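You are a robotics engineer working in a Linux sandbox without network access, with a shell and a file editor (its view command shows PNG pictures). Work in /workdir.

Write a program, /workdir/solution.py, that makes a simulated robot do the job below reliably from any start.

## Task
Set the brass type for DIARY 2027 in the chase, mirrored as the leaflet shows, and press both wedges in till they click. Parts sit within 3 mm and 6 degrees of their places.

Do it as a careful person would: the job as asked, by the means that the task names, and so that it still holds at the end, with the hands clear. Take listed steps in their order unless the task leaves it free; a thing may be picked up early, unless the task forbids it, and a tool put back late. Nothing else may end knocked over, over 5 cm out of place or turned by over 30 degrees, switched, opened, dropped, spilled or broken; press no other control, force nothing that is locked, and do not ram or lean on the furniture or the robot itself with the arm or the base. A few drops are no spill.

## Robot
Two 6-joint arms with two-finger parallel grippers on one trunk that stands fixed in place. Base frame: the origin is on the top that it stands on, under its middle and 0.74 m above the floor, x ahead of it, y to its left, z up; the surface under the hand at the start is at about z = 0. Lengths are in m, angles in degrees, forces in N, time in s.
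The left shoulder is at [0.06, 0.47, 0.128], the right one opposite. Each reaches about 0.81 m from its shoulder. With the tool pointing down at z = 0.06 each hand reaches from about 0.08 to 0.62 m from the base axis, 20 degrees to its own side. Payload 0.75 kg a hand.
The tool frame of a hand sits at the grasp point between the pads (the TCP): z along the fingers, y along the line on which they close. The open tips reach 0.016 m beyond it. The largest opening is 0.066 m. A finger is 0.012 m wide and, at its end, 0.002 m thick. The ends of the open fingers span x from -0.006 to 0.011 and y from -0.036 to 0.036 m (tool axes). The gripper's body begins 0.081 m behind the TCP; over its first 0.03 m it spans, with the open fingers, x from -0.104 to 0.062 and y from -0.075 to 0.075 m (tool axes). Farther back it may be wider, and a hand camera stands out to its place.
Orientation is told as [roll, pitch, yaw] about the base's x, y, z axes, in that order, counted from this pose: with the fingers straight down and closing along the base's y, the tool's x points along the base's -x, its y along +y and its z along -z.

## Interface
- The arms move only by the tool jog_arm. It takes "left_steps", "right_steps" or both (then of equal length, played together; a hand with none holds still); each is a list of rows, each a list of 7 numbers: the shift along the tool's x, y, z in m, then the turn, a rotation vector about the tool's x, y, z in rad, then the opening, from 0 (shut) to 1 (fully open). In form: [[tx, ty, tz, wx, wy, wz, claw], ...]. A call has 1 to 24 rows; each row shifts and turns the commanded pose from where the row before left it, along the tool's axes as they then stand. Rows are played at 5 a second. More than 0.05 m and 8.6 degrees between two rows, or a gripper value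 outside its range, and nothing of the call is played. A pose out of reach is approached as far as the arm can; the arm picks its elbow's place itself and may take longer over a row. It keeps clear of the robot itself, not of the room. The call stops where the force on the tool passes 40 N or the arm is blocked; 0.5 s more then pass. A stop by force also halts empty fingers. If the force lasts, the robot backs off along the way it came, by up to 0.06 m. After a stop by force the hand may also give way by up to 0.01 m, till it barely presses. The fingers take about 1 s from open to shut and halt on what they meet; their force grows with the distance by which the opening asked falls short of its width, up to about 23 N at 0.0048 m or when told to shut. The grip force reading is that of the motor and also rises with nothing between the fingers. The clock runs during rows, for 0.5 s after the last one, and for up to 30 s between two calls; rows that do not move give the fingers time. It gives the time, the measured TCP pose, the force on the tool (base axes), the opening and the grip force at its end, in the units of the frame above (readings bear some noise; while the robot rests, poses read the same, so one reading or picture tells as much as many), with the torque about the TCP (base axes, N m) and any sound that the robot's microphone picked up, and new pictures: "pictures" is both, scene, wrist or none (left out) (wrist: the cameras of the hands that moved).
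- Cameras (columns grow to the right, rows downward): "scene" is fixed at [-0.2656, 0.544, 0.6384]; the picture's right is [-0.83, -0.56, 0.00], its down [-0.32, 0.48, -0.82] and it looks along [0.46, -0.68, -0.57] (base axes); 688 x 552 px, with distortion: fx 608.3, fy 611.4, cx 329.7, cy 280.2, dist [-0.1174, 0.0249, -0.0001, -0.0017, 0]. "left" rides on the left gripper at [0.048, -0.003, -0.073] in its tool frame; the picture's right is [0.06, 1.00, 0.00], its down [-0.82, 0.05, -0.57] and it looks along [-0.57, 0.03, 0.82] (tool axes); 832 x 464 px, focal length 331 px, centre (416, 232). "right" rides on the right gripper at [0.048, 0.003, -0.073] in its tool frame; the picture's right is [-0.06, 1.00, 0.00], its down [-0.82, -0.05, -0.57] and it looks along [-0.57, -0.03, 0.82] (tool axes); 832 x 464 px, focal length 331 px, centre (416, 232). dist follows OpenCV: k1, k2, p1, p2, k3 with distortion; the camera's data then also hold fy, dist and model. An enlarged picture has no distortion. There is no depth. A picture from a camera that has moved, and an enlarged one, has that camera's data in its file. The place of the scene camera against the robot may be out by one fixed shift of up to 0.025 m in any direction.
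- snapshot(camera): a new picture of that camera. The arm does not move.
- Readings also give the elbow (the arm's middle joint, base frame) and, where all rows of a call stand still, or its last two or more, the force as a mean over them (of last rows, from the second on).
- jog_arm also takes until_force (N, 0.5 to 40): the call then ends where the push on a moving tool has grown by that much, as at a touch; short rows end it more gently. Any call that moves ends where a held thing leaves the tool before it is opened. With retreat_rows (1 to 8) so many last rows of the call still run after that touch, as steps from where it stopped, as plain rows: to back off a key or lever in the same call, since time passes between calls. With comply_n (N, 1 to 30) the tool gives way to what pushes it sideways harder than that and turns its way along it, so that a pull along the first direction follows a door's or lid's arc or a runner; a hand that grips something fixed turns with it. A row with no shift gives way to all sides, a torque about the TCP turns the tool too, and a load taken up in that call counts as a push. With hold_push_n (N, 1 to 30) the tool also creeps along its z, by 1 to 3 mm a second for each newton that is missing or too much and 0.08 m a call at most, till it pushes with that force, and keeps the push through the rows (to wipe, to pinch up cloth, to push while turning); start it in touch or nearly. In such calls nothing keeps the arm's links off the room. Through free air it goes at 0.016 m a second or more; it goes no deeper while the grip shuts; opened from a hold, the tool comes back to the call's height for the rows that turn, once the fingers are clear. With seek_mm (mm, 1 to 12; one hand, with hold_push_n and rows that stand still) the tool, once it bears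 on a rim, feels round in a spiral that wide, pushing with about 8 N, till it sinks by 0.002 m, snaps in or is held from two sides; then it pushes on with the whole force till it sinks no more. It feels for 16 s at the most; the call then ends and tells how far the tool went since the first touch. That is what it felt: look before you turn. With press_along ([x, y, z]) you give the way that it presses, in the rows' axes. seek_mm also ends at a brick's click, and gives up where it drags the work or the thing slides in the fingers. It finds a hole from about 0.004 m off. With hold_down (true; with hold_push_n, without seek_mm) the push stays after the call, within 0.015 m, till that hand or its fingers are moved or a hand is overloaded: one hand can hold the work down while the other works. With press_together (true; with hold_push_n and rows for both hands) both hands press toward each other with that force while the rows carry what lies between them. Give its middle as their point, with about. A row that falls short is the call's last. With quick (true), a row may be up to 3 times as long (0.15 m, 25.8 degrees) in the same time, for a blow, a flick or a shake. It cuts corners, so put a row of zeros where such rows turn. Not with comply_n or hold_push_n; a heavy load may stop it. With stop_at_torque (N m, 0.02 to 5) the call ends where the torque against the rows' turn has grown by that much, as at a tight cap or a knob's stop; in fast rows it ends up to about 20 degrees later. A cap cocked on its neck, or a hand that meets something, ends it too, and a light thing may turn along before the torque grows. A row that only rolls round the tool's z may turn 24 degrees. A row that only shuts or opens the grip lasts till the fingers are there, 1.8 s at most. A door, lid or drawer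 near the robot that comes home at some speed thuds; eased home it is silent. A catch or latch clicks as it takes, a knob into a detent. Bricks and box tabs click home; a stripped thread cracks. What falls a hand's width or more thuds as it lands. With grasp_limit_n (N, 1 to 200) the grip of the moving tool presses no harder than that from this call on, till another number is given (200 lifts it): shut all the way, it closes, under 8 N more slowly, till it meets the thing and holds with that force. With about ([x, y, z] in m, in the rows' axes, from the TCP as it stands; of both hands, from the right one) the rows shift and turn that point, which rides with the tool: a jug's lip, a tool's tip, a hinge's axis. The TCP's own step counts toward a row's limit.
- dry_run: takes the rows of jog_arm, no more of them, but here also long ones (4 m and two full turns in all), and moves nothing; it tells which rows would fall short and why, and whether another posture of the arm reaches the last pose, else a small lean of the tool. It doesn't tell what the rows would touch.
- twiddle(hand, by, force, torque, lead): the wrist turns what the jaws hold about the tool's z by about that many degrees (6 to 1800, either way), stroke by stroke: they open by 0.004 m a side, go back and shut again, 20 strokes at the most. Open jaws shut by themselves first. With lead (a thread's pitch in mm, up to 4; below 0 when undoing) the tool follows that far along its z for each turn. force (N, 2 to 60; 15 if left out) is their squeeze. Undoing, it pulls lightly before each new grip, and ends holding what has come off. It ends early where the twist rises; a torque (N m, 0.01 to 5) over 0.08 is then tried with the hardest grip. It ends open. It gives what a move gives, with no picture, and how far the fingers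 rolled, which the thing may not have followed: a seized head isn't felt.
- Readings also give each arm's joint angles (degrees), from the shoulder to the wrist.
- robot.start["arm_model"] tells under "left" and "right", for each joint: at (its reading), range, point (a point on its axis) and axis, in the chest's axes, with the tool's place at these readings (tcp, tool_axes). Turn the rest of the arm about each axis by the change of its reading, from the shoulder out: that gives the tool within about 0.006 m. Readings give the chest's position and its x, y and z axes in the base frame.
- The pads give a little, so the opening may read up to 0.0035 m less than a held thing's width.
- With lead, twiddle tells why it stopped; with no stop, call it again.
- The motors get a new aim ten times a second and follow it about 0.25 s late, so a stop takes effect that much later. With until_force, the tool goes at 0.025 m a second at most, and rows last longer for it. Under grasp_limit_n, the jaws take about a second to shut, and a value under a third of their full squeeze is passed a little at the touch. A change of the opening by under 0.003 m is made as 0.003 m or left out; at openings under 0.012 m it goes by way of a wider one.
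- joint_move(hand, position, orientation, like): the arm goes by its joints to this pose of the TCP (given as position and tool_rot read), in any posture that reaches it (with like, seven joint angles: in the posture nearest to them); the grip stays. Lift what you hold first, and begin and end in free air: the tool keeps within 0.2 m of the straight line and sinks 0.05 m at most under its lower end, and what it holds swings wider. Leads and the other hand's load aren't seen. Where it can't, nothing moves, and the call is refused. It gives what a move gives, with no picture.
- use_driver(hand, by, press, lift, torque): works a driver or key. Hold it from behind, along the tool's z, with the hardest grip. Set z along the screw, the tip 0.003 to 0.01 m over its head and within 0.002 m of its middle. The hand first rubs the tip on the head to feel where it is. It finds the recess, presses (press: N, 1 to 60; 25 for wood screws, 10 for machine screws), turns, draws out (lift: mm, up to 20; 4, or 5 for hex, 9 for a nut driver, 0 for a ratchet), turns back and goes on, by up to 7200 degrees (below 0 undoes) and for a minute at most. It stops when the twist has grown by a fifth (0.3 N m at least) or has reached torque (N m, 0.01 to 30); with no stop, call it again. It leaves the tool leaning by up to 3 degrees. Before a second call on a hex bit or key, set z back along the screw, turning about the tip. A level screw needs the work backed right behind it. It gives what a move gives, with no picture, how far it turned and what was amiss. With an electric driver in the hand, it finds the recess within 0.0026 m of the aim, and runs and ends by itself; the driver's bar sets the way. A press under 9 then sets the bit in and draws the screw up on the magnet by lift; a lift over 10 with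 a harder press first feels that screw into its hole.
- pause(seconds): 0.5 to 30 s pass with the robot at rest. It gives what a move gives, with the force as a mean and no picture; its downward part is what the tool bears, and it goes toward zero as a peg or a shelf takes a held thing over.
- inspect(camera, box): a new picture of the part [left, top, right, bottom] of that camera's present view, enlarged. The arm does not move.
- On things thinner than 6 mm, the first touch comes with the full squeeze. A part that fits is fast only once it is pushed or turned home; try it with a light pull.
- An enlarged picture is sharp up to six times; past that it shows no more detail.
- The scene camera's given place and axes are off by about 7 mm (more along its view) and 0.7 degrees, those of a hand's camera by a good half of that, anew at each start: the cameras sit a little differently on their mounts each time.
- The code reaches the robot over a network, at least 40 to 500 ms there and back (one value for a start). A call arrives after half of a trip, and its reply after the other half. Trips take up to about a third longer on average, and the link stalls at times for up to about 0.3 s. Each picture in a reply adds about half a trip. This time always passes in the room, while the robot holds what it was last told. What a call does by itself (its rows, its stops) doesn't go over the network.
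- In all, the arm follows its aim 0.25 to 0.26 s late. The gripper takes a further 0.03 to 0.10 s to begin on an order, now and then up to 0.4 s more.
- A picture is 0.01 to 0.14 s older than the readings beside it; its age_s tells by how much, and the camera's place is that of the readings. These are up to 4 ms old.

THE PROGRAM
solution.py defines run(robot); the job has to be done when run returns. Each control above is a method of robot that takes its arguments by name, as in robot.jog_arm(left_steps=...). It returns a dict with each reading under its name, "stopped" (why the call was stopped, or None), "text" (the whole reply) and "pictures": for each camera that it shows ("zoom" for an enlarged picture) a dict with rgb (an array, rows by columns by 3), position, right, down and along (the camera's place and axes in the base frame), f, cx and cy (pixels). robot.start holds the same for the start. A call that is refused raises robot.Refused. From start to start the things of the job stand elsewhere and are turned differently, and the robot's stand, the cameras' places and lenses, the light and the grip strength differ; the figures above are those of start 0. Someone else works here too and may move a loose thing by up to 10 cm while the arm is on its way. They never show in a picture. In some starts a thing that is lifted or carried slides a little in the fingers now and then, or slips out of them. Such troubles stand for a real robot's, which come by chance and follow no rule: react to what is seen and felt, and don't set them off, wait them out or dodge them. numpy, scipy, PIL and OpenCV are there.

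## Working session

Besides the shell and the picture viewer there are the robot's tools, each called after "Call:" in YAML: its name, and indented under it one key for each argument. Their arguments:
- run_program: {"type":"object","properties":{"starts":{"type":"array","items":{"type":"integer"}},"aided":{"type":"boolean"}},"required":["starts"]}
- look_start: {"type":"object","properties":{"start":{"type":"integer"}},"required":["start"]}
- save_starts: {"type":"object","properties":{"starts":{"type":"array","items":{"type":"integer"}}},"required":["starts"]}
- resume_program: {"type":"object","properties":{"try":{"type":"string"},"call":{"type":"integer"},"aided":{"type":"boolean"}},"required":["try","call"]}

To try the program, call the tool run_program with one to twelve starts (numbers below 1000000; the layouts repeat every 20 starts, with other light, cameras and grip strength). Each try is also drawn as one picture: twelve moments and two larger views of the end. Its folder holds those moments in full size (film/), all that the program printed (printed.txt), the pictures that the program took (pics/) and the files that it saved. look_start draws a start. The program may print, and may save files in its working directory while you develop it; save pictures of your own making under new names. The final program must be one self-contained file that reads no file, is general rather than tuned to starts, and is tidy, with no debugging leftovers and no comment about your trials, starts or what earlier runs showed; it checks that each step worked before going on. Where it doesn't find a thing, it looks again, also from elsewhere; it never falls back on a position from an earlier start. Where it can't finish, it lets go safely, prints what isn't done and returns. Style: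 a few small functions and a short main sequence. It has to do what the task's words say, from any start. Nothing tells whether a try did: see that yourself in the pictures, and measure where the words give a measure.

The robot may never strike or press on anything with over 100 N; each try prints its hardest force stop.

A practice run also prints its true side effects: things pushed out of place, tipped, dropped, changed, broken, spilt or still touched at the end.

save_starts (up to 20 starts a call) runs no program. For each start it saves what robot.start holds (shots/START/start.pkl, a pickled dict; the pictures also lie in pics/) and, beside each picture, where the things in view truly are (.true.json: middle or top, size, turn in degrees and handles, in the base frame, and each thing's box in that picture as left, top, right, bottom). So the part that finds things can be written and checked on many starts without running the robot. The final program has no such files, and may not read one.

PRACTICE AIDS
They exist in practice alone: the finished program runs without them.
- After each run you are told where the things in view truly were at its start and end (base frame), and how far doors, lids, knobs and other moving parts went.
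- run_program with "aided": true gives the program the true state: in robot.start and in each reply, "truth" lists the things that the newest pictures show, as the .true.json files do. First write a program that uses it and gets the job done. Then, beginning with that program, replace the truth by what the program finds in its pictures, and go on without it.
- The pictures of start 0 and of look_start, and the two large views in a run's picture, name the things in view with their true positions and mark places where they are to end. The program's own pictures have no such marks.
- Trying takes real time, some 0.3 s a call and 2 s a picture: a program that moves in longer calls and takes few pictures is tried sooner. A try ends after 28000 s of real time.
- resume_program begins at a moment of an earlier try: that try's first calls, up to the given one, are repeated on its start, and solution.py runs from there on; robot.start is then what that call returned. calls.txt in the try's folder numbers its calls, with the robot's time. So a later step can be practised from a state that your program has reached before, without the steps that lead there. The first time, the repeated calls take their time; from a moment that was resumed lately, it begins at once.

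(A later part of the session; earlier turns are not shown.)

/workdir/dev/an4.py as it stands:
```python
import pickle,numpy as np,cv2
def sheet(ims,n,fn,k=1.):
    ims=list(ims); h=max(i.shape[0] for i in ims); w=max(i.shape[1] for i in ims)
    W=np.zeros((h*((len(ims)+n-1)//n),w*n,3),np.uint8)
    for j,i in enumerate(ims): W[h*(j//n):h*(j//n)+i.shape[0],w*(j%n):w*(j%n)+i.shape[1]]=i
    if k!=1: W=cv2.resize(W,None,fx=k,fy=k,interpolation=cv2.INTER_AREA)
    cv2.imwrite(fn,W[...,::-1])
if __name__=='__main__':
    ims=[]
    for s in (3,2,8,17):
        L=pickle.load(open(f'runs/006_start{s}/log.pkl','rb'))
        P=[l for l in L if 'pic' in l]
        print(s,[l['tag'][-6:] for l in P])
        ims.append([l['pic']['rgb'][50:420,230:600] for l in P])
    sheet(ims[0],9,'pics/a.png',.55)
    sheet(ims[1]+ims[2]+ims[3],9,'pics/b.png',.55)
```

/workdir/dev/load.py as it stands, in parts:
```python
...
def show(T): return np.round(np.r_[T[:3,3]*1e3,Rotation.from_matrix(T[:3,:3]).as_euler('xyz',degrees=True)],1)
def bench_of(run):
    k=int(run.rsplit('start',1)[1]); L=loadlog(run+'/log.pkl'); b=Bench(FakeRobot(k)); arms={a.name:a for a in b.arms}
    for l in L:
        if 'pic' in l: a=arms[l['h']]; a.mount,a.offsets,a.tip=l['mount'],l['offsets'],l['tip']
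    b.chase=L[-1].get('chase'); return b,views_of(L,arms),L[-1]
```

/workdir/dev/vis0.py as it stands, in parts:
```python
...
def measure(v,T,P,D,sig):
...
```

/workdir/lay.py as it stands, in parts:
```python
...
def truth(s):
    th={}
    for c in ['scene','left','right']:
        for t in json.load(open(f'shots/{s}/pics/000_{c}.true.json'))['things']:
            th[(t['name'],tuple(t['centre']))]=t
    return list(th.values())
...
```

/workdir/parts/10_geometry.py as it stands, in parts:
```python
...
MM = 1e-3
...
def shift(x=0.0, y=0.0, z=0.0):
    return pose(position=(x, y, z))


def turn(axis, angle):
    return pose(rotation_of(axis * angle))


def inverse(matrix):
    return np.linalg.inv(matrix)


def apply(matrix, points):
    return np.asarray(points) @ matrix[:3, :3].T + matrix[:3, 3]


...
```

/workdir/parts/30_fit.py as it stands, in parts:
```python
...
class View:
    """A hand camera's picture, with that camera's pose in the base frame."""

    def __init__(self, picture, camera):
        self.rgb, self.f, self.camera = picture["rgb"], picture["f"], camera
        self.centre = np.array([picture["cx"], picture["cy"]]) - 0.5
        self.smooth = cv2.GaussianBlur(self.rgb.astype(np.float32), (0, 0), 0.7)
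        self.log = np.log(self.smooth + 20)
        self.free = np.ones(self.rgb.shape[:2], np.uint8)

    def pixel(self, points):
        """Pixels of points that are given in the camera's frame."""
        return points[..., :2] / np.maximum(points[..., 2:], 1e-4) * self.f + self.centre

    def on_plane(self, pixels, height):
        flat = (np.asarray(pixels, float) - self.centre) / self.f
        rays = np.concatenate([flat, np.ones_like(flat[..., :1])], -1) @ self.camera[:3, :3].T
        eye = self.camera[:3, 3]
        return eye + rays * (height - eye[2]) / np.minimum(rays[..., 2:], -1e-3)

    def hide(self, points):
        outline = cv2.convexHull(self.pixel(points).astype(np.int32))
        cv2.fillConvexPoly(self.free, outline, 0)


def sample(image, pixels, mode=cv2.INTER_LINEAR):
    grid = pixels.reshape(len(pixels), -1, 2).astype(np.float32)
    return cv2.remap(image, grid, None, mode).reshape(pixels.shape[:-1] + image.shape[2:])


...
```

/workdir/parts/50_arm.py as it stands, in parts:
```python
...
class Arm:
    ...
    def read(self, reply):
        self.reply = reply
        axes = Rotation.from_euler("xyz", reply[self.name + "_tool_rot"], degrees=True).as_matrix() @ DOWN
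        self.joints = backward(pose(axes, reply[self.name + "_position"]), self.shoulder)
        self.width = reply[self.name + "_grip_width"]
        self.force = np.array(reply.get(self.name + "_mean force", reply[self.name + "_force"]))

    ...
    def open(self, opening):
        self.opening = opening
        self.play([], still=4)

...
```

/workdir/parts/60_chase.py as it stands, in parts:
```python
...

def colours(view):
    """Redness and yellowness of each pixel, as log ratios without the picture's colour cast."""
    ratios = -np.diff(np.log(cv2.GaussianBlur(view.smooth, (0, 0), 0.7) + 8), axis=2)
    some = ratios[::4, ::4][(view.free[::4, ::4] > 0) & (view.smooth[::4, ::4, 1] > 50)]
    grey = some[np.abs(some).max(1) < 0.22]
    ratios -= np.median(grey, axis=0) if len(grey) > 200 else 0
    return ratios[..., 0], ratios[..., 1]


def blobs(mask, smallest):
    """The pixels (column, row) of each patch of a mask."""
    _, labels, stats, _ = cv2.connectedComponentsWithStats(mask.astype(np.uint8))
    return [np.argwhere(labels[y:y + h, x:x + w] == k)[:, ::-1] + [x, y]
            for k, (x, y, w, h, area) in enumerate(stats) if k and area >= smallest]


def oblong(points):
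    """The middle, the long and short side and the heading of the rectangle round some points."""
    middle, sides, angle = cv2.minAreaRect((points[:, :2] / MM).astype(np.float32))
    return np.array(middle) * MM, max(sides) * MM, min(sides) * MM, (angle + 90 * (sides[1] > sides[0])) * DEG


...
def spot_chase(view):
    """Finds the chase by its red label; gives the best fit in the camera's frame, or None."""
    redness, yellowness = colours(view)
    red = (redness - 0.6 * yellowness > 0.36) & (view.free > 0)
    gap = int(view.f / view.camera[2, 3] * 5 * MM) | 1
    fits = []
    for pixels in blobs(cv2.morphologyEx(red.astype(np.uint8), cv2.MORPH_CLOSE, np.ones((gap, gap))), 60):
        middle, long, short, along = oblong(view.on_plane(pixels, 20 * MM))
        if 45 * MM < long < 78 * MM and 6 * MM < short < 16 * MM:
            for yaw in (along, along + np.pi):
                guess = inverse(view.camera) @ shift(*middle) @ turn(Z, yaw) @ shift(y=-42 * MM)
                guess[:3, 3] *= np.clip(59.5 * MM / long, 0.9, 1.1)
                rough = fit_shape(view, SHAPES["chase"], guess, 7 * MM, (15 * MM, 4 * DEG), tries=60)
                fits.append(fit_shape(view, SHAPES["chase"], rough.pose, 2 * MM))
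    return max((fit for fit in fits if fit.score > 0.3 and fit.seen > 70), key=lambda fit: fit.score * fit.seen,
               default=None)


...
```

```bash
cd /workdir && cat dev/load.py dev/logging.inc dev/p_survey.py dev/v.py dev/build.py lay.py; head -c 1500 parts/15_faces.py
```

```text
import glob,pickle,sys,time
for f in sorted(glob.glob('/workdir/parts/*.py')):
    exec(compile(open(f).read(),f,'exec'))
sys.path[:0]=['/workdir/dev','/workdir']
from an4 import sheet
np.set_printoptions(suppress=True,linewidth=200)
def camread(p):
    u,_,vt=np.linalg.svd(np.c_[p['right'],p['down'],p['along']]); return pose(u@vt,p['position'])
def overlay(v,shape,T,im=None,col=(0,255,0),k=2,boxes=()):
    if im is None: im=cv2.resize(v.rgb,None,fx=k,fy=k,interpolation=cv2.INTER_CUBIC)
    P,t,c,w=visible_edges(v,shape.edges,T,boxes)
    a=(v.pixel(P)-.3*t+.5)*k-.5; b=(v.pixel(P)+.3*t+.5)*k-.5
    for p,q in zip(a,b): cv2.line(im,tuple(np.int32(p*16).tolist()),tuple(np.int32(q*16).tolist()),col,1,cv2.LINE_AA,4)
    return im
def loadlog(fn):
    L=pickle.load(open(fn,'rb'))
    for l in L:
        if 'pic' in l and l['pic']['rgb'].ndim<3: l['pic']['rgb']=cv2.imdecode(l['pic']['rgb'],1)
    return L
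class FakeRobot:
    def __init__(s,k): s.start=pickle.load(open(f'/workdir/shots/{k%20}/start.pkl','rb'))
def views_of(L,arms):
    V=[]
    for l in L:
        if 'pic' not in l: continue
        a=arms[l['h']]; v=View(l['pic'],np.eye(4)); v.arm,v.joints,v.width,v.tag,v.l=a,l['joints'],l['width'],l['tag'],l; a.orient(v); V.append(v)
    return V
U=np.repeat([1e3,1/DEG],3)
def show(T): return np.round(np.r_[T[:3,3]*1e3,Rotation.from_matrix(T[:3,:3]).as_euler('xyz',degrees=True)],1)
def bench_of(run):
    k=int(run.rsplit('start',1)[1]); L=loadlog(run+'/log.pkl'); b=Bench(FakeRobot(k)); arms={a.name:a for a in b.arms}
    for l in L:
        if 'pic' in l: a=arms[l['h']]; a.mount,a.offsets,a.tip=l['mount'],l['offsets'],l['tip']
    b.chase=L[-1].get('chase'); return b,views_of(L,arms),L[-1]
import pickle,time,traceback
LOG=[]; TAG=['']; NOTES=open('notes.txt','w')
np.set_printoptions(suppress=True,linewidth=200)
U=np.repeat([1e3,1/DEG],3)
def show(T): return np.round(np.r_[T[:3,3]*1e3,Rotation.from_matrix(T[:3,:3]).as_euler('xyz',degrees=True)],1)
def note(*a): print(*a,file=NOTES,flush=True)
_look=Arm.look
def look(self,*a,**k):
    import sys
    v=_look(self,*a,**k); v.number=len(LOG)
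    LOG.append(dict(tag=TAG[0] or sys._getframe(1).f_code.co_name,h=self.name,pic=dict(rgb=cv2.imencode('.jpg',v.rgb,[1,96,cv2.IMWRITE_JPEG_SAMPLING_FACTOR,cv2.IMWRITE_JPEG_SAMPLING_FACTOR_444])[1],f=v.f,cx=v.centre[0]+.5,cy=v.centre[1]+.5),joints=v.joints,width=v.width,mount=self.mount,offsets=self.offsets.copy(),tip=self.tip,time=self.reply['time_s']))
    return v
Arm.look=look
def dump(**k):
    with open('log.pkl','wb') as f: pickle.dump(LOG+[dict(tag='end',**k)],f)
def run(robot):
    bench=Bench(robot)
    try:
        bench.park(bench.arms[1])
        calibrate(bench)
        print(len(LOG),show(bench.chase),[np.round(a.offsets/DEG,1) for a in bench.arms])
        TAG[0]='survey'; survey_views(bench)
    finally: dump(chase=bench.chase)
exec(open('/workdir/dev/load.py').read())
L=loadlog(sys.argv[1]+'/log.pkl')
sheet([l['pic']['rgb'] for l in L if 'pic' in l and l['tag'] in sys.argv[2].split(',')],int(sys.argv[3]),'pics/'+(sys.argv[5] if len(sys.argv)>5 else 'a')+'.png',float(sys.argv[4]))
import glob,sys
src=''.join(open(f).read() for f in sorted(glob.glob('/workdir/parts/*.py')))
for extra in sys.argv[1:]: src+='\n\n'+open(extra).read()
open('/workdir/solution.py','w').write(src)
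compile(src,'solution.py','exec'); print(len(src.splitlines()),'lines')
import json,pickle,glob
import numpy as np
def truth(s):
    th={}
    for c in ['scene','left','right']:
        for t in json.load(open(f'shots/{s}/pics/000_{c}.true.json'))['things']:
            th[(t['name'],tuple(t['centre']))]=t
    return list(th.values())
if __name__=='__main__':
  for s in range(20):
    st=pickle.load(open(f'shots/{s}/start.pkl','rb'))
    print('---',s,st['left_position'],st['right_position'],st['pictures']['scene']['position'],st['pictures']['scene']['f'],st['pictures']['left']['f'],st['arm_model']['left']['point'][1],st['arm_model']['right']['point'][1],st['chest position'])
    print('; '.join(f"{t['name'].replace('type ','').replace('letter ','').replace('figure ','')} {t['centre']} {t['yaw']:.0f}"+(f" t{t['tilt']}" if t['tilt'] else '') for t in sorted(truth(s),key=lambda t:t['name'])))


# ---------------------------------------------------------------- the type faces

# Outlines of the mirrored faces in tenths of a millimetre; a slash begins a counter.
FACES = {
    "D": "90,92 1,92 -23,90 -47,83 -59,76 -70,67 -80,53 -86,35 -90,16 -90,-11 -87,-30 -83,-46 -76,-59 -64,-73 "
         "-49,-83 -24,-91 -1,-92 90,-92 89,-82 67,-78 66,-72 67,78 90,82 / 25,78 24,-76 5,-77 -13,-76 -27,-69 "
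         "-34,-61 -41,-47 -46,-17 -46,11 -42,35 -34,56 -21,69 -4,76",
    "I": "-40,92 -40,82 -19,79 -19,-78 -40,-82 -40,-92 40,-92 40,-82 19,-78 19,78 40,82 40,92",
    "A": "-18,92 -77,-77 -90,-82 -90,-92 -16,-92 -16,-82 -35,-78 -19,-31 43,-31 60,-79 39,-82 39,-92 90,-92 90,-82 "
         "77,-78 18,92 / 12,64 39,-15 -12,-16",
    "R": "90,92 48,92 -10,92 -33,86 -43,81 -52,73 -58,63 -62,47 -61,29 -59,19 -56,12 -47,0 -29,-11 -62,-63 -71,-76 "
         "-90,-82 -90,-92 -37,-92 10,-15 28,-15 29,-78 8,-82 8,-92 88,-92 87,-82 68,-78 68,77 89,81 / -11,72 6,77 "
         "29,76 29,1 -1,2 -12,6 -18,13 -21,22 -23,34 -22,56 -18,66",
    "Y": "-85,92 -84,82 -68,79 -61,65 -57,56 -54,50 -21,-20 -21,-78 -47,-82 -46,-92 43,-92 43,-82 17,-78 17,-20 "
         "66,78 84,82 85,92 1,92 1,82 22,79 -14,2 -49,78 -30,82 -29,92",
    "2": "65,87 24,92 -12,91 -35,86 -47,80 -60,70 -67,56 -68,41 -65,25 -57,10 -43,-5 39,-61 -72,-61 -73,-92 72,-92 "
         "73,-66 17,-21 -3,-2 -14,17 -18,31 -19,43 -18,55 -12,68 -2,75 10,79 28,78 42,73 49,48 65,45",
    "0": "0,92 -16,91 -31,86 -44,79 -54,69 -62,56 -68,3
```

View /workdir/start0/pics/000_scene.png

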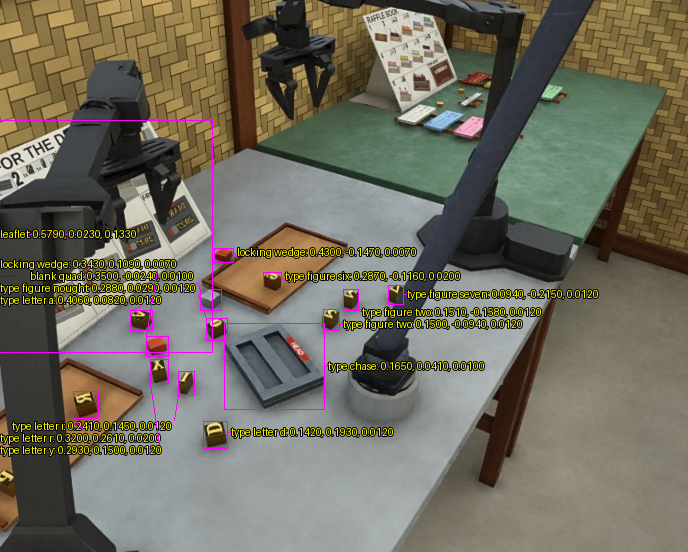

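```bash
cd /workdir && python lay.py | grep -v '^---' | cut -c1-900 | head -8; cat dev/t7.py; ls pics | head -50; python dev/v.py runs/009_start17 survey 3 0.6 a
```

```text
blank quad [0.35, -0.024, 0.01] -87; leaflet [0.579, 0.023, 0.133] -84; locking wedge [0.343, 0.109, 0.007] -22 t90; locking wedge [0.43, -0.147, 0.007] 10 t90; chase [0.165, 0.041, 0.01] 154; nought [0.288, 0.029, 0.012] 162; seven [0.094, -0.215, 0.012] -7; six [0.287, -0.116, 0.02] -90; two [0.151, -0.158, 0.012] -175; two [0.15, -0.094, 0.012] -176; a [0.406, 0.082, 0.012] 103; d [0.142, 0.193, 0.012] 141; e [0.37, 0.303, 0.02] -82; i [0.241, 0.145, 0.012] -159; r [0.32, 0.261, 0.02] -29; y [0.293, 0.15, 0.012] 55
blank quad [0.34, -0.421, 0.01] -105; galley [0.304, -0.235, 0.007] -88; locking wedge [0.223, 0.165, 0.007] -19 t90; locking wedge [0.367, 0.028, 0.007] -83 t90; chase [0.219, -0.014, 0.01] -85; nought [0.313, -0.13, 0.02] -72; seven [0.345, -0.057, 0.012] 159; six [0.264, -0.172, 0.02] -88; two [0.166, -0.269, 0.012] -62; two [0.173, -0.394, 0.012] 120; a [0.175, 0.156, 0.012] 79; d [0.109, 0.178, 0.012] -61; e [0.386, 0.194, 0.02] -98; i [0.156, 0.106, 0.012] -54; r [0.321, 0.003, 0.012] 32; y [0.318, 0.167, 0.02] -74
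blank quad [0.327, -0.032, 0.018] -172; galley [0.314, 0.349, 0.007] -93; locking wedge [0.42, 0.086, 0.007] -145 t90; locking wedge [0.36, 0.112, 0.007] -13 t90; chase [0.254, 0.128, 0.01] -88; nought [0.241, 0.0, 0.016] 42 t21; seven [0.16, -0.083, 0.012] -152; two [0.452, 0.027, 0.012] 149; two [0.449, -0.031, 0.012] 129; a [0.378, 0.518, 0.012] -41; d [0.216, 0.51, 0.012] -43; e [0.341, 0.321, 0.02] -91; i [0.361, 0.447, 0.02] -121; p [0.28, 0.432, 0.02] -90; r [0.551, 0.4, 0.012] -152; y [0.363, 0.398, 0.02] 83
blank quad [0.446, -0.137, 0.01] -84; galley [0.325, -0.18, 0.007] -90; galley [0.323, 0.302, 0.007] -91; locking wedge [0.452, 0.302, 0.007] 10 t90; locking wedge [0.367, 0.119, 0.007] -57 t90; chase [0.236, 0.064, 0.01] -75; nought [0.192, -0.073, 0.012] 58; seven [0.332, -0.282, 0.02] -104; six [0.287, -0.116, 0.02] -90; two [0.449, -0.051, 0.012] 98; two [0.348, -0.361, 0.012] -32; a [0.297, 0.226, 0.02] -172; d [0.409, 0.027, 0.012] 176; e [0.35, 0.274, 0.02] -90; i [0.097, 0.08, 0.012] -121; y [0.371, 0.238, 0.02] -2
blank quad [0.387, 0.029, 0.01] 72; galley [0.275, -0.18, 0.007] -90; leaflet [0.547, 0.129, 0.133] -92; locking wedge [0.286, 0.071, 0.007] -107 t90; locking wedge [0.402, -0.137, 0.007] 71 t90; chase [0.158, 0.027, 0.01] 164; nought [0.291, -0.155, 0.02] 113; seven [0.289, -0.001, 0.012] -173; six [0.237, -0.116, 0.02] -90; two [0.137, -0.111, 0.012] 161; two [0.35, 0.144, 0.012] -84; a [0.139, 0.231, 0.012] -120; d [0.224, 0.138, 0.012] 85; i [0.185, 0.172, 0.012] 160; r [0.24, 0.245, 0.02] 153; y [0.284, 0.145, 0.012] -84
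blank quad [0.416, -0.189, 0.018] -76; galley [0.375, -0.23, 0.007] -90; locking wedge [0.468, 0.05, 0.007] 45 t90; locking wedge [0.49, -0.161, 0.007] -110 t90; chase [0.31, 0.015, 0.01] -90; nought [0.498, -0.264, 0.012] -25; seven [0.169, -0.127, 0.012] 152; six [0.337, -0.166, 0.02] -90; two [0.16, -0.064, 0.012] -81; two [0.436, -0.055, 0.012] 15; a [0.383, 0.131, 0.012] 104; d [0.18, 0.046, 0.012] 35; e [0.342, 0.275, 0.02] -93; i [0.328, 0.402, 0.02] 38; r [0.488, -0.019, 0.012] 25; y [0.406, 0.007, 0.012] 86
blank quad [0.442, -0.315, 0.018] 35; galley [0.412, -0.259, 0.007] -84; locking wedge [0.358, -0.085, 0.007] -49 t90; locking wedge [0.208, 0.086, 0.007] 1 t90; chase [0.352, 0.042, 0.01] -173; nought [0.489, -0.124, 0.012] 120; seven [0.209, -0.043, 0.012] -47; six [0.368, -0.199, 0.02] -84; two [0.21, -0.188, 0.012] 64; two [0.18, -0.093, 0.012] -142; a [0.5, 0.163, 0.012] 161; d [0.499, 0.028, 0.012] 177; e [0.403, 0.233, 0.02] -89; i [0.281, 0.329, 0.006] 109 t90; r [0.431, 0.472, 0.012] 104; y [0.268, 0.44, 0.012] -88
blank quad [0.365, -0.508, 0.01] 21; galley [0.294, -0.322, 0.007] -95; galley [0.275, 0.16, 0.007] -90; locking wedge [0.394, 0.077, 0.007] -83 t90; locking wedge [0.4, -0.122, 0.007] 40 t90; chase [0.198, -0.096, 0.01] -94; nought [0.234, -0.458, 0.012] -65; seven [0.031, -0.193, 0.012] 174; two [0.089, -0.156, 0.012] -53; two [0.043, -0.341, 0.012] 28; a [0.105, 0.013, 0.012] 27; d [0.376, -0.001, 0.012] -173; e [0.303, 0.133, 0.02] -89; i [0.299, -0.002, 0.012] 74; r [0.34, -0.143, 0.012] -139; y [0.165, 0.114, 0.012] 21
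exec(open('/workdir/dev/load.py').read())
ims=[]
for k in (0,2,6,8,10,18):
    b,V,_=bench_of(f'runs/009_start{k}'); V=[v for v in V if v.tag=='survey']
    im=np.dstack([chart(V,lambda v:v.smooth[...,c].copy(),0) for c in range(3)])
    ims.append(im[::-1,::-1].astype(np.uint8))
sheet(ims,2,'pics/a.png',1.2)
a.png
b.png
scenes0.png
scenes1.png
```

View /workdir/pics/a.png

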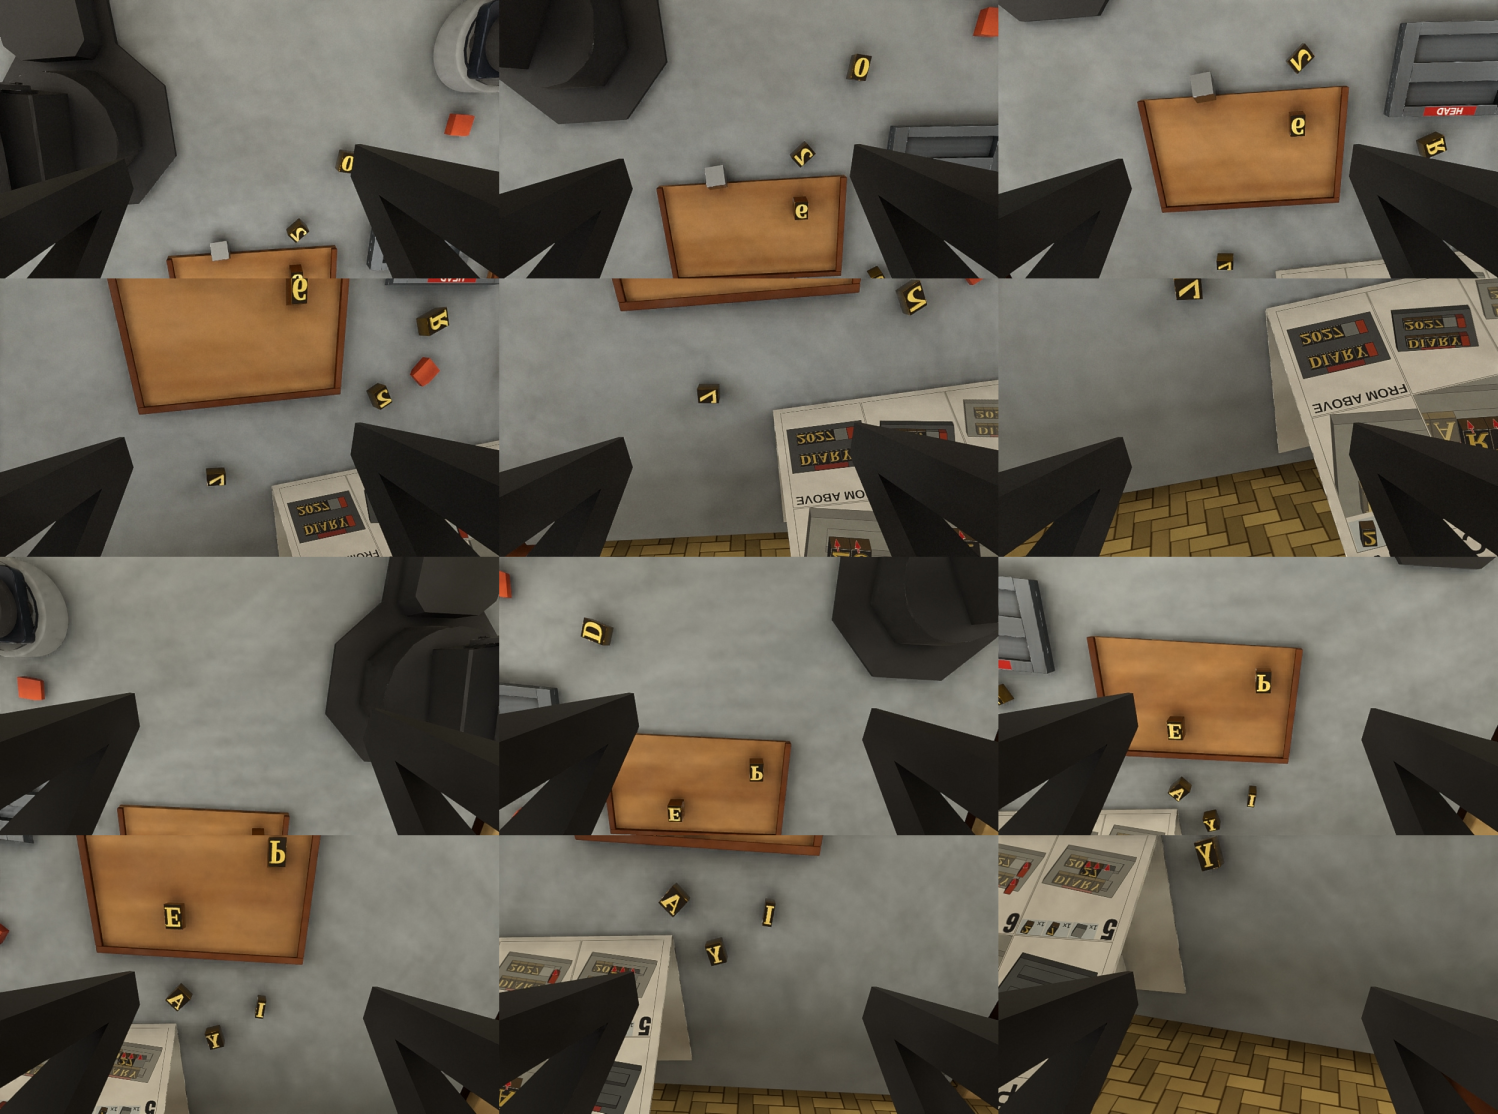

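```bash
cd /workdir && cat > dev/t8.py <<'EOF'
exec(open('/workdir/dev/load.py').read())
from lay import truth
import json
print(json.dumps(truth(6)[0]))
for k in (0,1,2,6,8,10,12,17,18):
    b,V,_=bench_of(f'runs/009_start{k}'); V=[v for v in V if v.tag=='survey']
    T=truth(k); ch=[t for t in T if 'chase' in t['name']][0]; off=b.chase[:3,3]-np.r_[ch['centre'][:2],0]
    rows={}
    for v in V:
        r,y=colours(v); g=v.smooth[...,1]; ref=np.median(g[(v.free>0)&(np.abs(r)<.1)&(np.abs(y)<.1)])
        for t in T:
            n=t['name']; c=np.array(t['centre'])+off
            kind='wedge' if 'wedge' in n else 'tray' if 'galley' in n else 'quad' if 'quad' in n else None if ('chase' in n or 'leaflet' in n) else 'lying' if t['tilt']>60 else 'type'
            if not kind: continue
            c[2]+={'type':.011,'wedge':.005,'tray':0,'quad':.01,'lying':.005}[kind]
            P=apply(inverse(v.camera),c); p=v.pixel(P).astype(int); R=int(v.f/P[2]*(.008 if kind=='type' else .004))
            if not(R<p[0]<832-R and R<p[1]<464-R) or not v.free[p[1]-R:p[1]+R,p[0]-R:p[0]+R].all(): continue
            s=np.s_[p[1]-R:p[1]+R,p[0]-R:p[0]+R]; G=g[s].ravel()
            m=G>=np.percentile(G,88) if kind=='type' else G>0
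            rows.setdefault(kind,[]).append([np.median(r[s].ravel()[m]),np.median(y[s].ravel()[m]),np.median(G[m])/ref])
            if kind=='type':
                m=G<=np.percentile(G,15); rows.setdefault('shoulder',[]).append([np.median(r[s].ravel()[m]),np.median(y[s].ravel()[m]),np.median(G[m])/ref])
    print(k,np.round(off*1e3,1))
    for kind,R in sorted(rows.items()): print('   ',kind,np.round(np.percentile(R,[3,50,97],axis=0).T,2).tolist())
EOF
python dev/t8.py
```

```text
{"name": "type chase", "centre": [0.352, 0.042, 0.01], "size": [0.141, 0.096, 0.02], "yaw": -173.0, "tilt": 0, "foot_top_z": [0.0, 0.02], "box": [645, 0, 832, 128]}
0 [-6.4 -0.3  0. ]
    quad [[-0.01, -0.0, -0.0], [-0.02, -0.02, -0.01], [0.94, 0.94, 0.94]]
    shoulder [[0.16, 0.19, 0.25], [0.26, 0.38, 0.67], [0.22, 0.3, 0.34]]
    type [[0.03, 0.09, 0.15], [0.49, 0.57, 0.64], [1.39, 1.49, 1.59]]
    wedge [[0.82, 0.85, 0.86], [0.37, 0.41, 0.44], [0.51, 0.55, 0.58]]
1 [-7.   2.1  0. ]
    quad [[-0.01, -0.0, 0.0], [-0.03, -0.02, -0.01], [1.09, 1.09, 1.12]]
    shoulder [[0.18, 0.2, 0.23], [0.32, 0.39, 0.71], [0.22, 0.26, 0.3]]
    tray [[0.32, 0.32, 0.32], [0.41, 0.42, 0.43], [0.88, 0.9, 0.94]]
    type [[0.08, 0.13, 0.15], [0.48, 0.57, 0.62], [1.45, 1.51, 1.63]]
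    wedge [[0.81, 0.83, 0.85], [0.37, 0.37, 0.41], [0.54, 0.56, 0.58]]
2 [-2.8  2.1  0. ]
    quad [[0.0, 0.01, 0.01], [-0.01, -0.01, -0.0], [0.86, 0.91, 0.97]]
    shoulder [[0.18, 0.22, 0.43], [0.26, 0.4, 0.72], [0.19, 0.24, 0.29]]
    tray [[0.37, 0.39, 0.4], [0.44, 0.46, 0.48], [0.68, 0.76, 0.8]]
    type [[0.13, 0.15, 0.17], [0.55, 0.66, 0.71], [1.3, 1.51, 1.65]]
    wedge [[0.76, 0.84, 0.89], [0.31, 0.41, 0.46], [0.5, 0.57, 0.64]]
6 [-2.4 -0.8  0. ]
    lying [[0.31, 0.32, 0.32], [1.02, 1.04, 1.06], [0.55, 0.56, 0.71]]
    quad [[-0.01, -0.0, 0.0], [-0.04, -0.03, -0.01], [0.98, 0.98, 1.06]]
    shoulder [[0.16, 0.19, 0.24], [0.23, 0.34, 0.7], [0.23, 0.27, 0.29]]
    tray [[0.31, 0.32, 0.33], [0.41, 0.43, 0.45], [0.82, 0.91, 0.99]]
    type [[0.15, 0.16, 0.18], [0.56, 0.63, 0.67], [1.25, 1.48, 1.62]]
    wedge [[0.81, 0.85, 0.86], [0.32, 0.38, 0.43], [0.5, 0.55, 0.55]]
8 [-0.7 -1.   0. ]
    lying [[0.31, 0.31, 0.32], [1.04, 1.05, 1.11], [0.62, 0.67, 0.69]]
    quad [[-0.0, 0.0, 0.01], [-0.02, -0.02, -0.01], [1.13, 1.2, 1.55]]
    shoulder [[0.23, 0.25, 0.27], [0.35, 0.48, 0.66], [0.14, 0.18, 0.23]]
    tray [[0.36, 0.36, 0.36], [0.45, 0.45, 0.46], [0.68, 0.69, 0.7]]
    type [[0.12, 0.15, 0.18], [0.46, 0.58, 0.67], [1.36, 1.54, 1.69]]
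    wedge [[0.83, 0.85, 0.86], [0.36, 0.39, 0.42], [0.55, 0.58, 0.6]]
10 [-7.  5.  0.]
    quad [[0.0, 0.01, 0.01], [-0.02, -0.02, -0.01], [1.18, 1.25, 1.33]]
    shoulder [[0.18, 0.25, 0.4], [0.34, 0.48, 0.76], [0.17, 0.2, 0.25]]
    tray [[0.4, 0.4, 0.4], [0.5, 0.5, 0.51], [0.74, 0.76, 0.77]]
    type [[0.13, 0.15, 0.17], [0.47, 0.56, 0.68], [1.28, 1.58, 1.73]]
    wedge [[0.77, 0.83, 0.84], [0.3, 0.4, 0.44], [0.57, 0.58, 0.64]]
12 [-4.4 -2.7  0. ]
    quad [[-0.0, 0.0, 0.0], [-0.03, -0.02, -0.01], [0.82, 0.9, 1.2]]
    shoulder [[0.13, 0.19, 0.24], [0.15, 0.34, 0.65], [0.2, 0.28, 0.4]]
    tray [[0.37, 0.39, 0.39], [0.42, 0.46, 0.47], [0.71, 0.71, 0.81]]
    type [[0.16, 0.17, 0.19], [0.57, 0.64, 0.7], [1.24, 1.47, 1.61]]
    wedge [[0.75, 0.88, 0.92], [0.28, 0.42, 0.53], [0.47, 0.52, 0.67]]
17 [7.8 0.1 0. ]
    quad [[0.01, 0.02, 0.02], [0.0, 0.0, 0.02], [0.98, 1.07, 1.13]]
    shoulder [[0.2, 0.23, 0.27], [0.38, 0.47, 0.7], [0.18, 0.21, 0.23]]
    tray [[0.39, 0.39, 0.39], [0.49, 0.5, 0.51], [0.7, 0.72, 0.74]]
    type [[0.11, 0.14, 0.15], [0.46, 0.55, 0.65], [1.37, 1.55, 1.69]]
    wedge [[0.8, 0.86, 0.86], [0.38, 0.45, 0.46], [0.54, 0.55, 0.61]]
18 [4.9 0.7 0. ]
    quad [[-0.0, 0.0, 0.01], [-0.02, -0.02, -0.01], [1.03, 1.17, 1.45]]
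    shoulder [[0.2, 0.21, 0.25], [0.37, 0.47, 0.66], [0.18, 0.21, 0.24]]
    tray [[0.35, 0.35, 0.36], [0.46, 0.46, 0.46], [0.72, 0.72, 0.74]]
    type [[0.14, 0.16, 0.18], [0.48, 0.57, 0.67], [1.44, 1.59, 1.64]]
    wedge [[0.84, 0.88, 0.96], [0.39, 0.46, 0.54], [0.45, 0.55, 0.58]]
```

```bash
cd /workdir && cat > parts/62_plan_view.py <<'EOF'


# ---------------------------------------------------------------- trays and leaflet

CELL = 2 * MM
CHART = np.dstack(np.meshgrid(np.arange(-0.1, 0.72, CELL), np.arange(-0.66, 0.66, CELL), indexing="ij"))


def from_above(view, image, grid, height):
    """Lays an image of a view on a grid at some height; also tells where the view covers the grid."""
    points = apply(inverse(view.camera), np.dstack([grid, np.full(grid.shape[:2], height)]))
    pixels = np.clip(view.pixel(points), -9, 9999)
    seen = sample(cv2.erode(view.free, np.ones((5, 5)), borderValue=0), pixels, cv2.INTER_NEAREST) > 0
    return sample(image, pixels), seen & (points[..., 2] > 0)


def chart(views, measure, height):
    """The mean over all views of a measure, laid on the table."""
    total, count = np.zeros((2,) + CHART.shape[:2])
    for view in views:
        values, seen = from_above(view, measure(view).astype(np.float32), CHART, height)
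        total += values * seen
        count += seen
    return total / np.maximum(count, 1)


def spot_trays(views):
    wood = chart(views, lambda view: (view.redness > 0.2) & (view.yellowness < view.redness + 0.25), 10 * MM) > 0.5
    wood = cv2.morphologyEx(wood.astype(np.uint8), cv2.MORPH_CLOSE, np.ones((5, 5)))
    solid = cv2.morphologyEx(wood, cv2.MORPH_OPEN, np.ones((15, 15)))
    patches = [oblong(CHART[cells[:, 1], cells[:, 0]]) for cells in blobs(solid, 4000)]
    return [shift(*middle) @ turn(Z, yaw) for middle, long, short, yaw in patches
            if abs(long - 0.25) < 0.04 and abs(short - 0.15) < 0.03]


def spot_leaflet(views):
    """Finds the leaflet's lower edge: the nearest long line where grey shade gives way to paper."""
    grey = chart(views, lambda view: view.grey, 0)
    rise = np.gradient(chart(views, lambda view: view.log[..., 1], 0), axis=0)
    edge = np.clip(cv2.dilate(rise, np.ones((3, 1))) / 0.06, 0, 1) * cv2.erode(grey, np.ones((7, 1)))
    lines = []
    for slope in np.arange(-0.26, 0.26, 0.005):
        shear = np.array([[1, 0, 0], [slope, 1, -slope * CHART.shape[1] / 2]])
        support = cv2.blur(cv2.warpAffine(edge, shear, CHART.shape[1::-1]), (int(0.42 / CELL), 1))
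        for row in np.flatnonzero((support.max(1) > 0.5) & (CHART[:, 0, 0] > 0.36)):
            x, y = CHART[row, support[row].argmax()]
            lines.append((support[row].max(), x - slope * y, y, slope))
    if not lines:
        return None
    best = max(lines)[0]
    nearest = min(x for support, x, _, _ in lines if support > 0.8 * best)
    _, x, y, slope = max(line for line in lines if line[1] < nearest + 8 * MM)
    return shift(x, y) @ turn(Z, np.arctan(slope))
EOF
python - <<'EOF'
import re
p='/workdir/parts/30_fit.py'; s=open(p).read()
s=s.replace('''        self.free = np.ones(self.rgb.shape[:2], np.uint8)

''','''        self.free = np.ones(self.rgb.shape[:2], np.uint8)
        ratios = -np.diff(np.log(cv2.GaussianBlur(self.smooth, (0, 0), 0.7) + 8), axis=2)
        neutral = (np.abs(ratios).max(2) < 0.22) & (self.smooth[..., 1] > 65)
        cast = np.median(ratios[neutral][::7], axis=0) if neutral.sum() > 3000 else 0
        self.redness, self.yellowness = np.moveaxis(ratios - cast, 2, 0)
        self.grey = np.maximum(np.abs(self.redness), np.abs(self.yellowness)) < 0.2

''')
s=s.replace('''"""A hand camera's picture, with that camera's pose in the base frame."""''','''"""A hand camera's picture, its colours as log ratios, and that camera's pose in the base frame."""''')
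open(p,'w').write(s)
p='/workdir/parts/60_chase.py'; s=open(p).read()
a=s.index('def colours'); b=s.index('def blobs')
s=s[:a]+s[b:]
s=s.replace('''    redness, yellowness = colours(view)
    red = (redness - 0.6 * yellowness > 0.36) & (view.free > 0)''','''    red = (view.redness - 0.6 * view.yellowness > 0.36) & (view.free > 0)''')
open(p,'w').write(s)
EOF
cat > dev/t9.py <<'EOF'
exec(open('/workdir/dev/load.py').read())
from lay import truth
for k in (0,1,2,6,8,10,12,17,18):
    b,V,_=bench_of(f'runs/009_start{k}'); V=[v for v in V if v.tag=='survey']
    T=truth(k); ch=[t for t in T if 'chase' in t['name']][0]; off=b.chase[:3,3]-np.r_[ch['centre'][:2],0]
    t0=time.time(); tr=spot_trays(V); t1=time.time(); lf=spot_leaflet(V)
    print(k,np.round(off[:2]*1e3),[show(t)[[0,1,5]].tolist() for t in tr],[(t['centre'],t['yaw']) for t in T if 'galley' in t['name']],'|',None if lf is None else show(lf)[[0,1,5]],[(t['centre'],t['yaw']+90) for t in T if 'leaflet' in t['name']],round(t1-t0,2),round(time.time()-t1,2))
EOF
python dev/t9.py
```

```text
0 [-6. -0.] [[320.0, -178.0, 90.0], [330.7, 326.7, 97.3]] [] | [478.6  14.    5.7] [([0.579, 0.023, 0.133], 6.0)] 0.14 0.47
1 [-7.  2.] [[296.2, -231.3, 92.0], [354.7, 227.8, 80.2]] [([0.304, -0.235, 0.007], -88.0)] | [ 487.5 -100.     0.9] [] 0.15 0.4
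2 [-3.  2.] [[308.3, -111.0, 82.7], [307.7, 352.6, 88.2]] [([0.314, 0.349, 0.007], -93.0)] | [512. 102.   0.] [] 0.14 0.43
6 [-2. -1.] [[373.0, 259.0, 90.0], [411.1, -258.8, 95.7]] [([0.412, -0.259, 0.007], -84.0)] | [569.5  -8.   -3.4] [] 0.16 0.42
8 [-1. -1.] [[280.0, -190.6, 106.4], [324.0, 309.0, 90.0]] [([0.281, -0.19, 0.007], -74.0)] | [512.9 -14.   -4.6] [] 0.16 0.42
10 [-7.  5.] [[263.0, 230.4, 91.3], [297.5, -309.4, 104.2]] [([0.269, 0.224, 0.007], -88.0)] | [453.4 -66.   -4. ] [] 0.15 0.4
12 [-4. -3.] [[382.4, -222.3, 98.3], [374.0, 256.0, 90.0]] [([0.375, 0.26, 0.007], -90.0)] | [541.5 116.   -3.7] [] 0.15 0.43
17 [8. 0.] [[330.0, -279.0, 90.0], [330.0, 210.0, 90.0]] [([0.325, 0.21, 0.007], -90.0)] | [514.6 -34.    4.3] [] 0.16 0.45
18 [5. 1.] [[290.1, 286.4, 83.9], [383.6, -250.8, 93.3]] [([0.384, -0.25, 0.007], -86.0)] | [542.1 -32.   -3.4] [] 0.14 0.39
```

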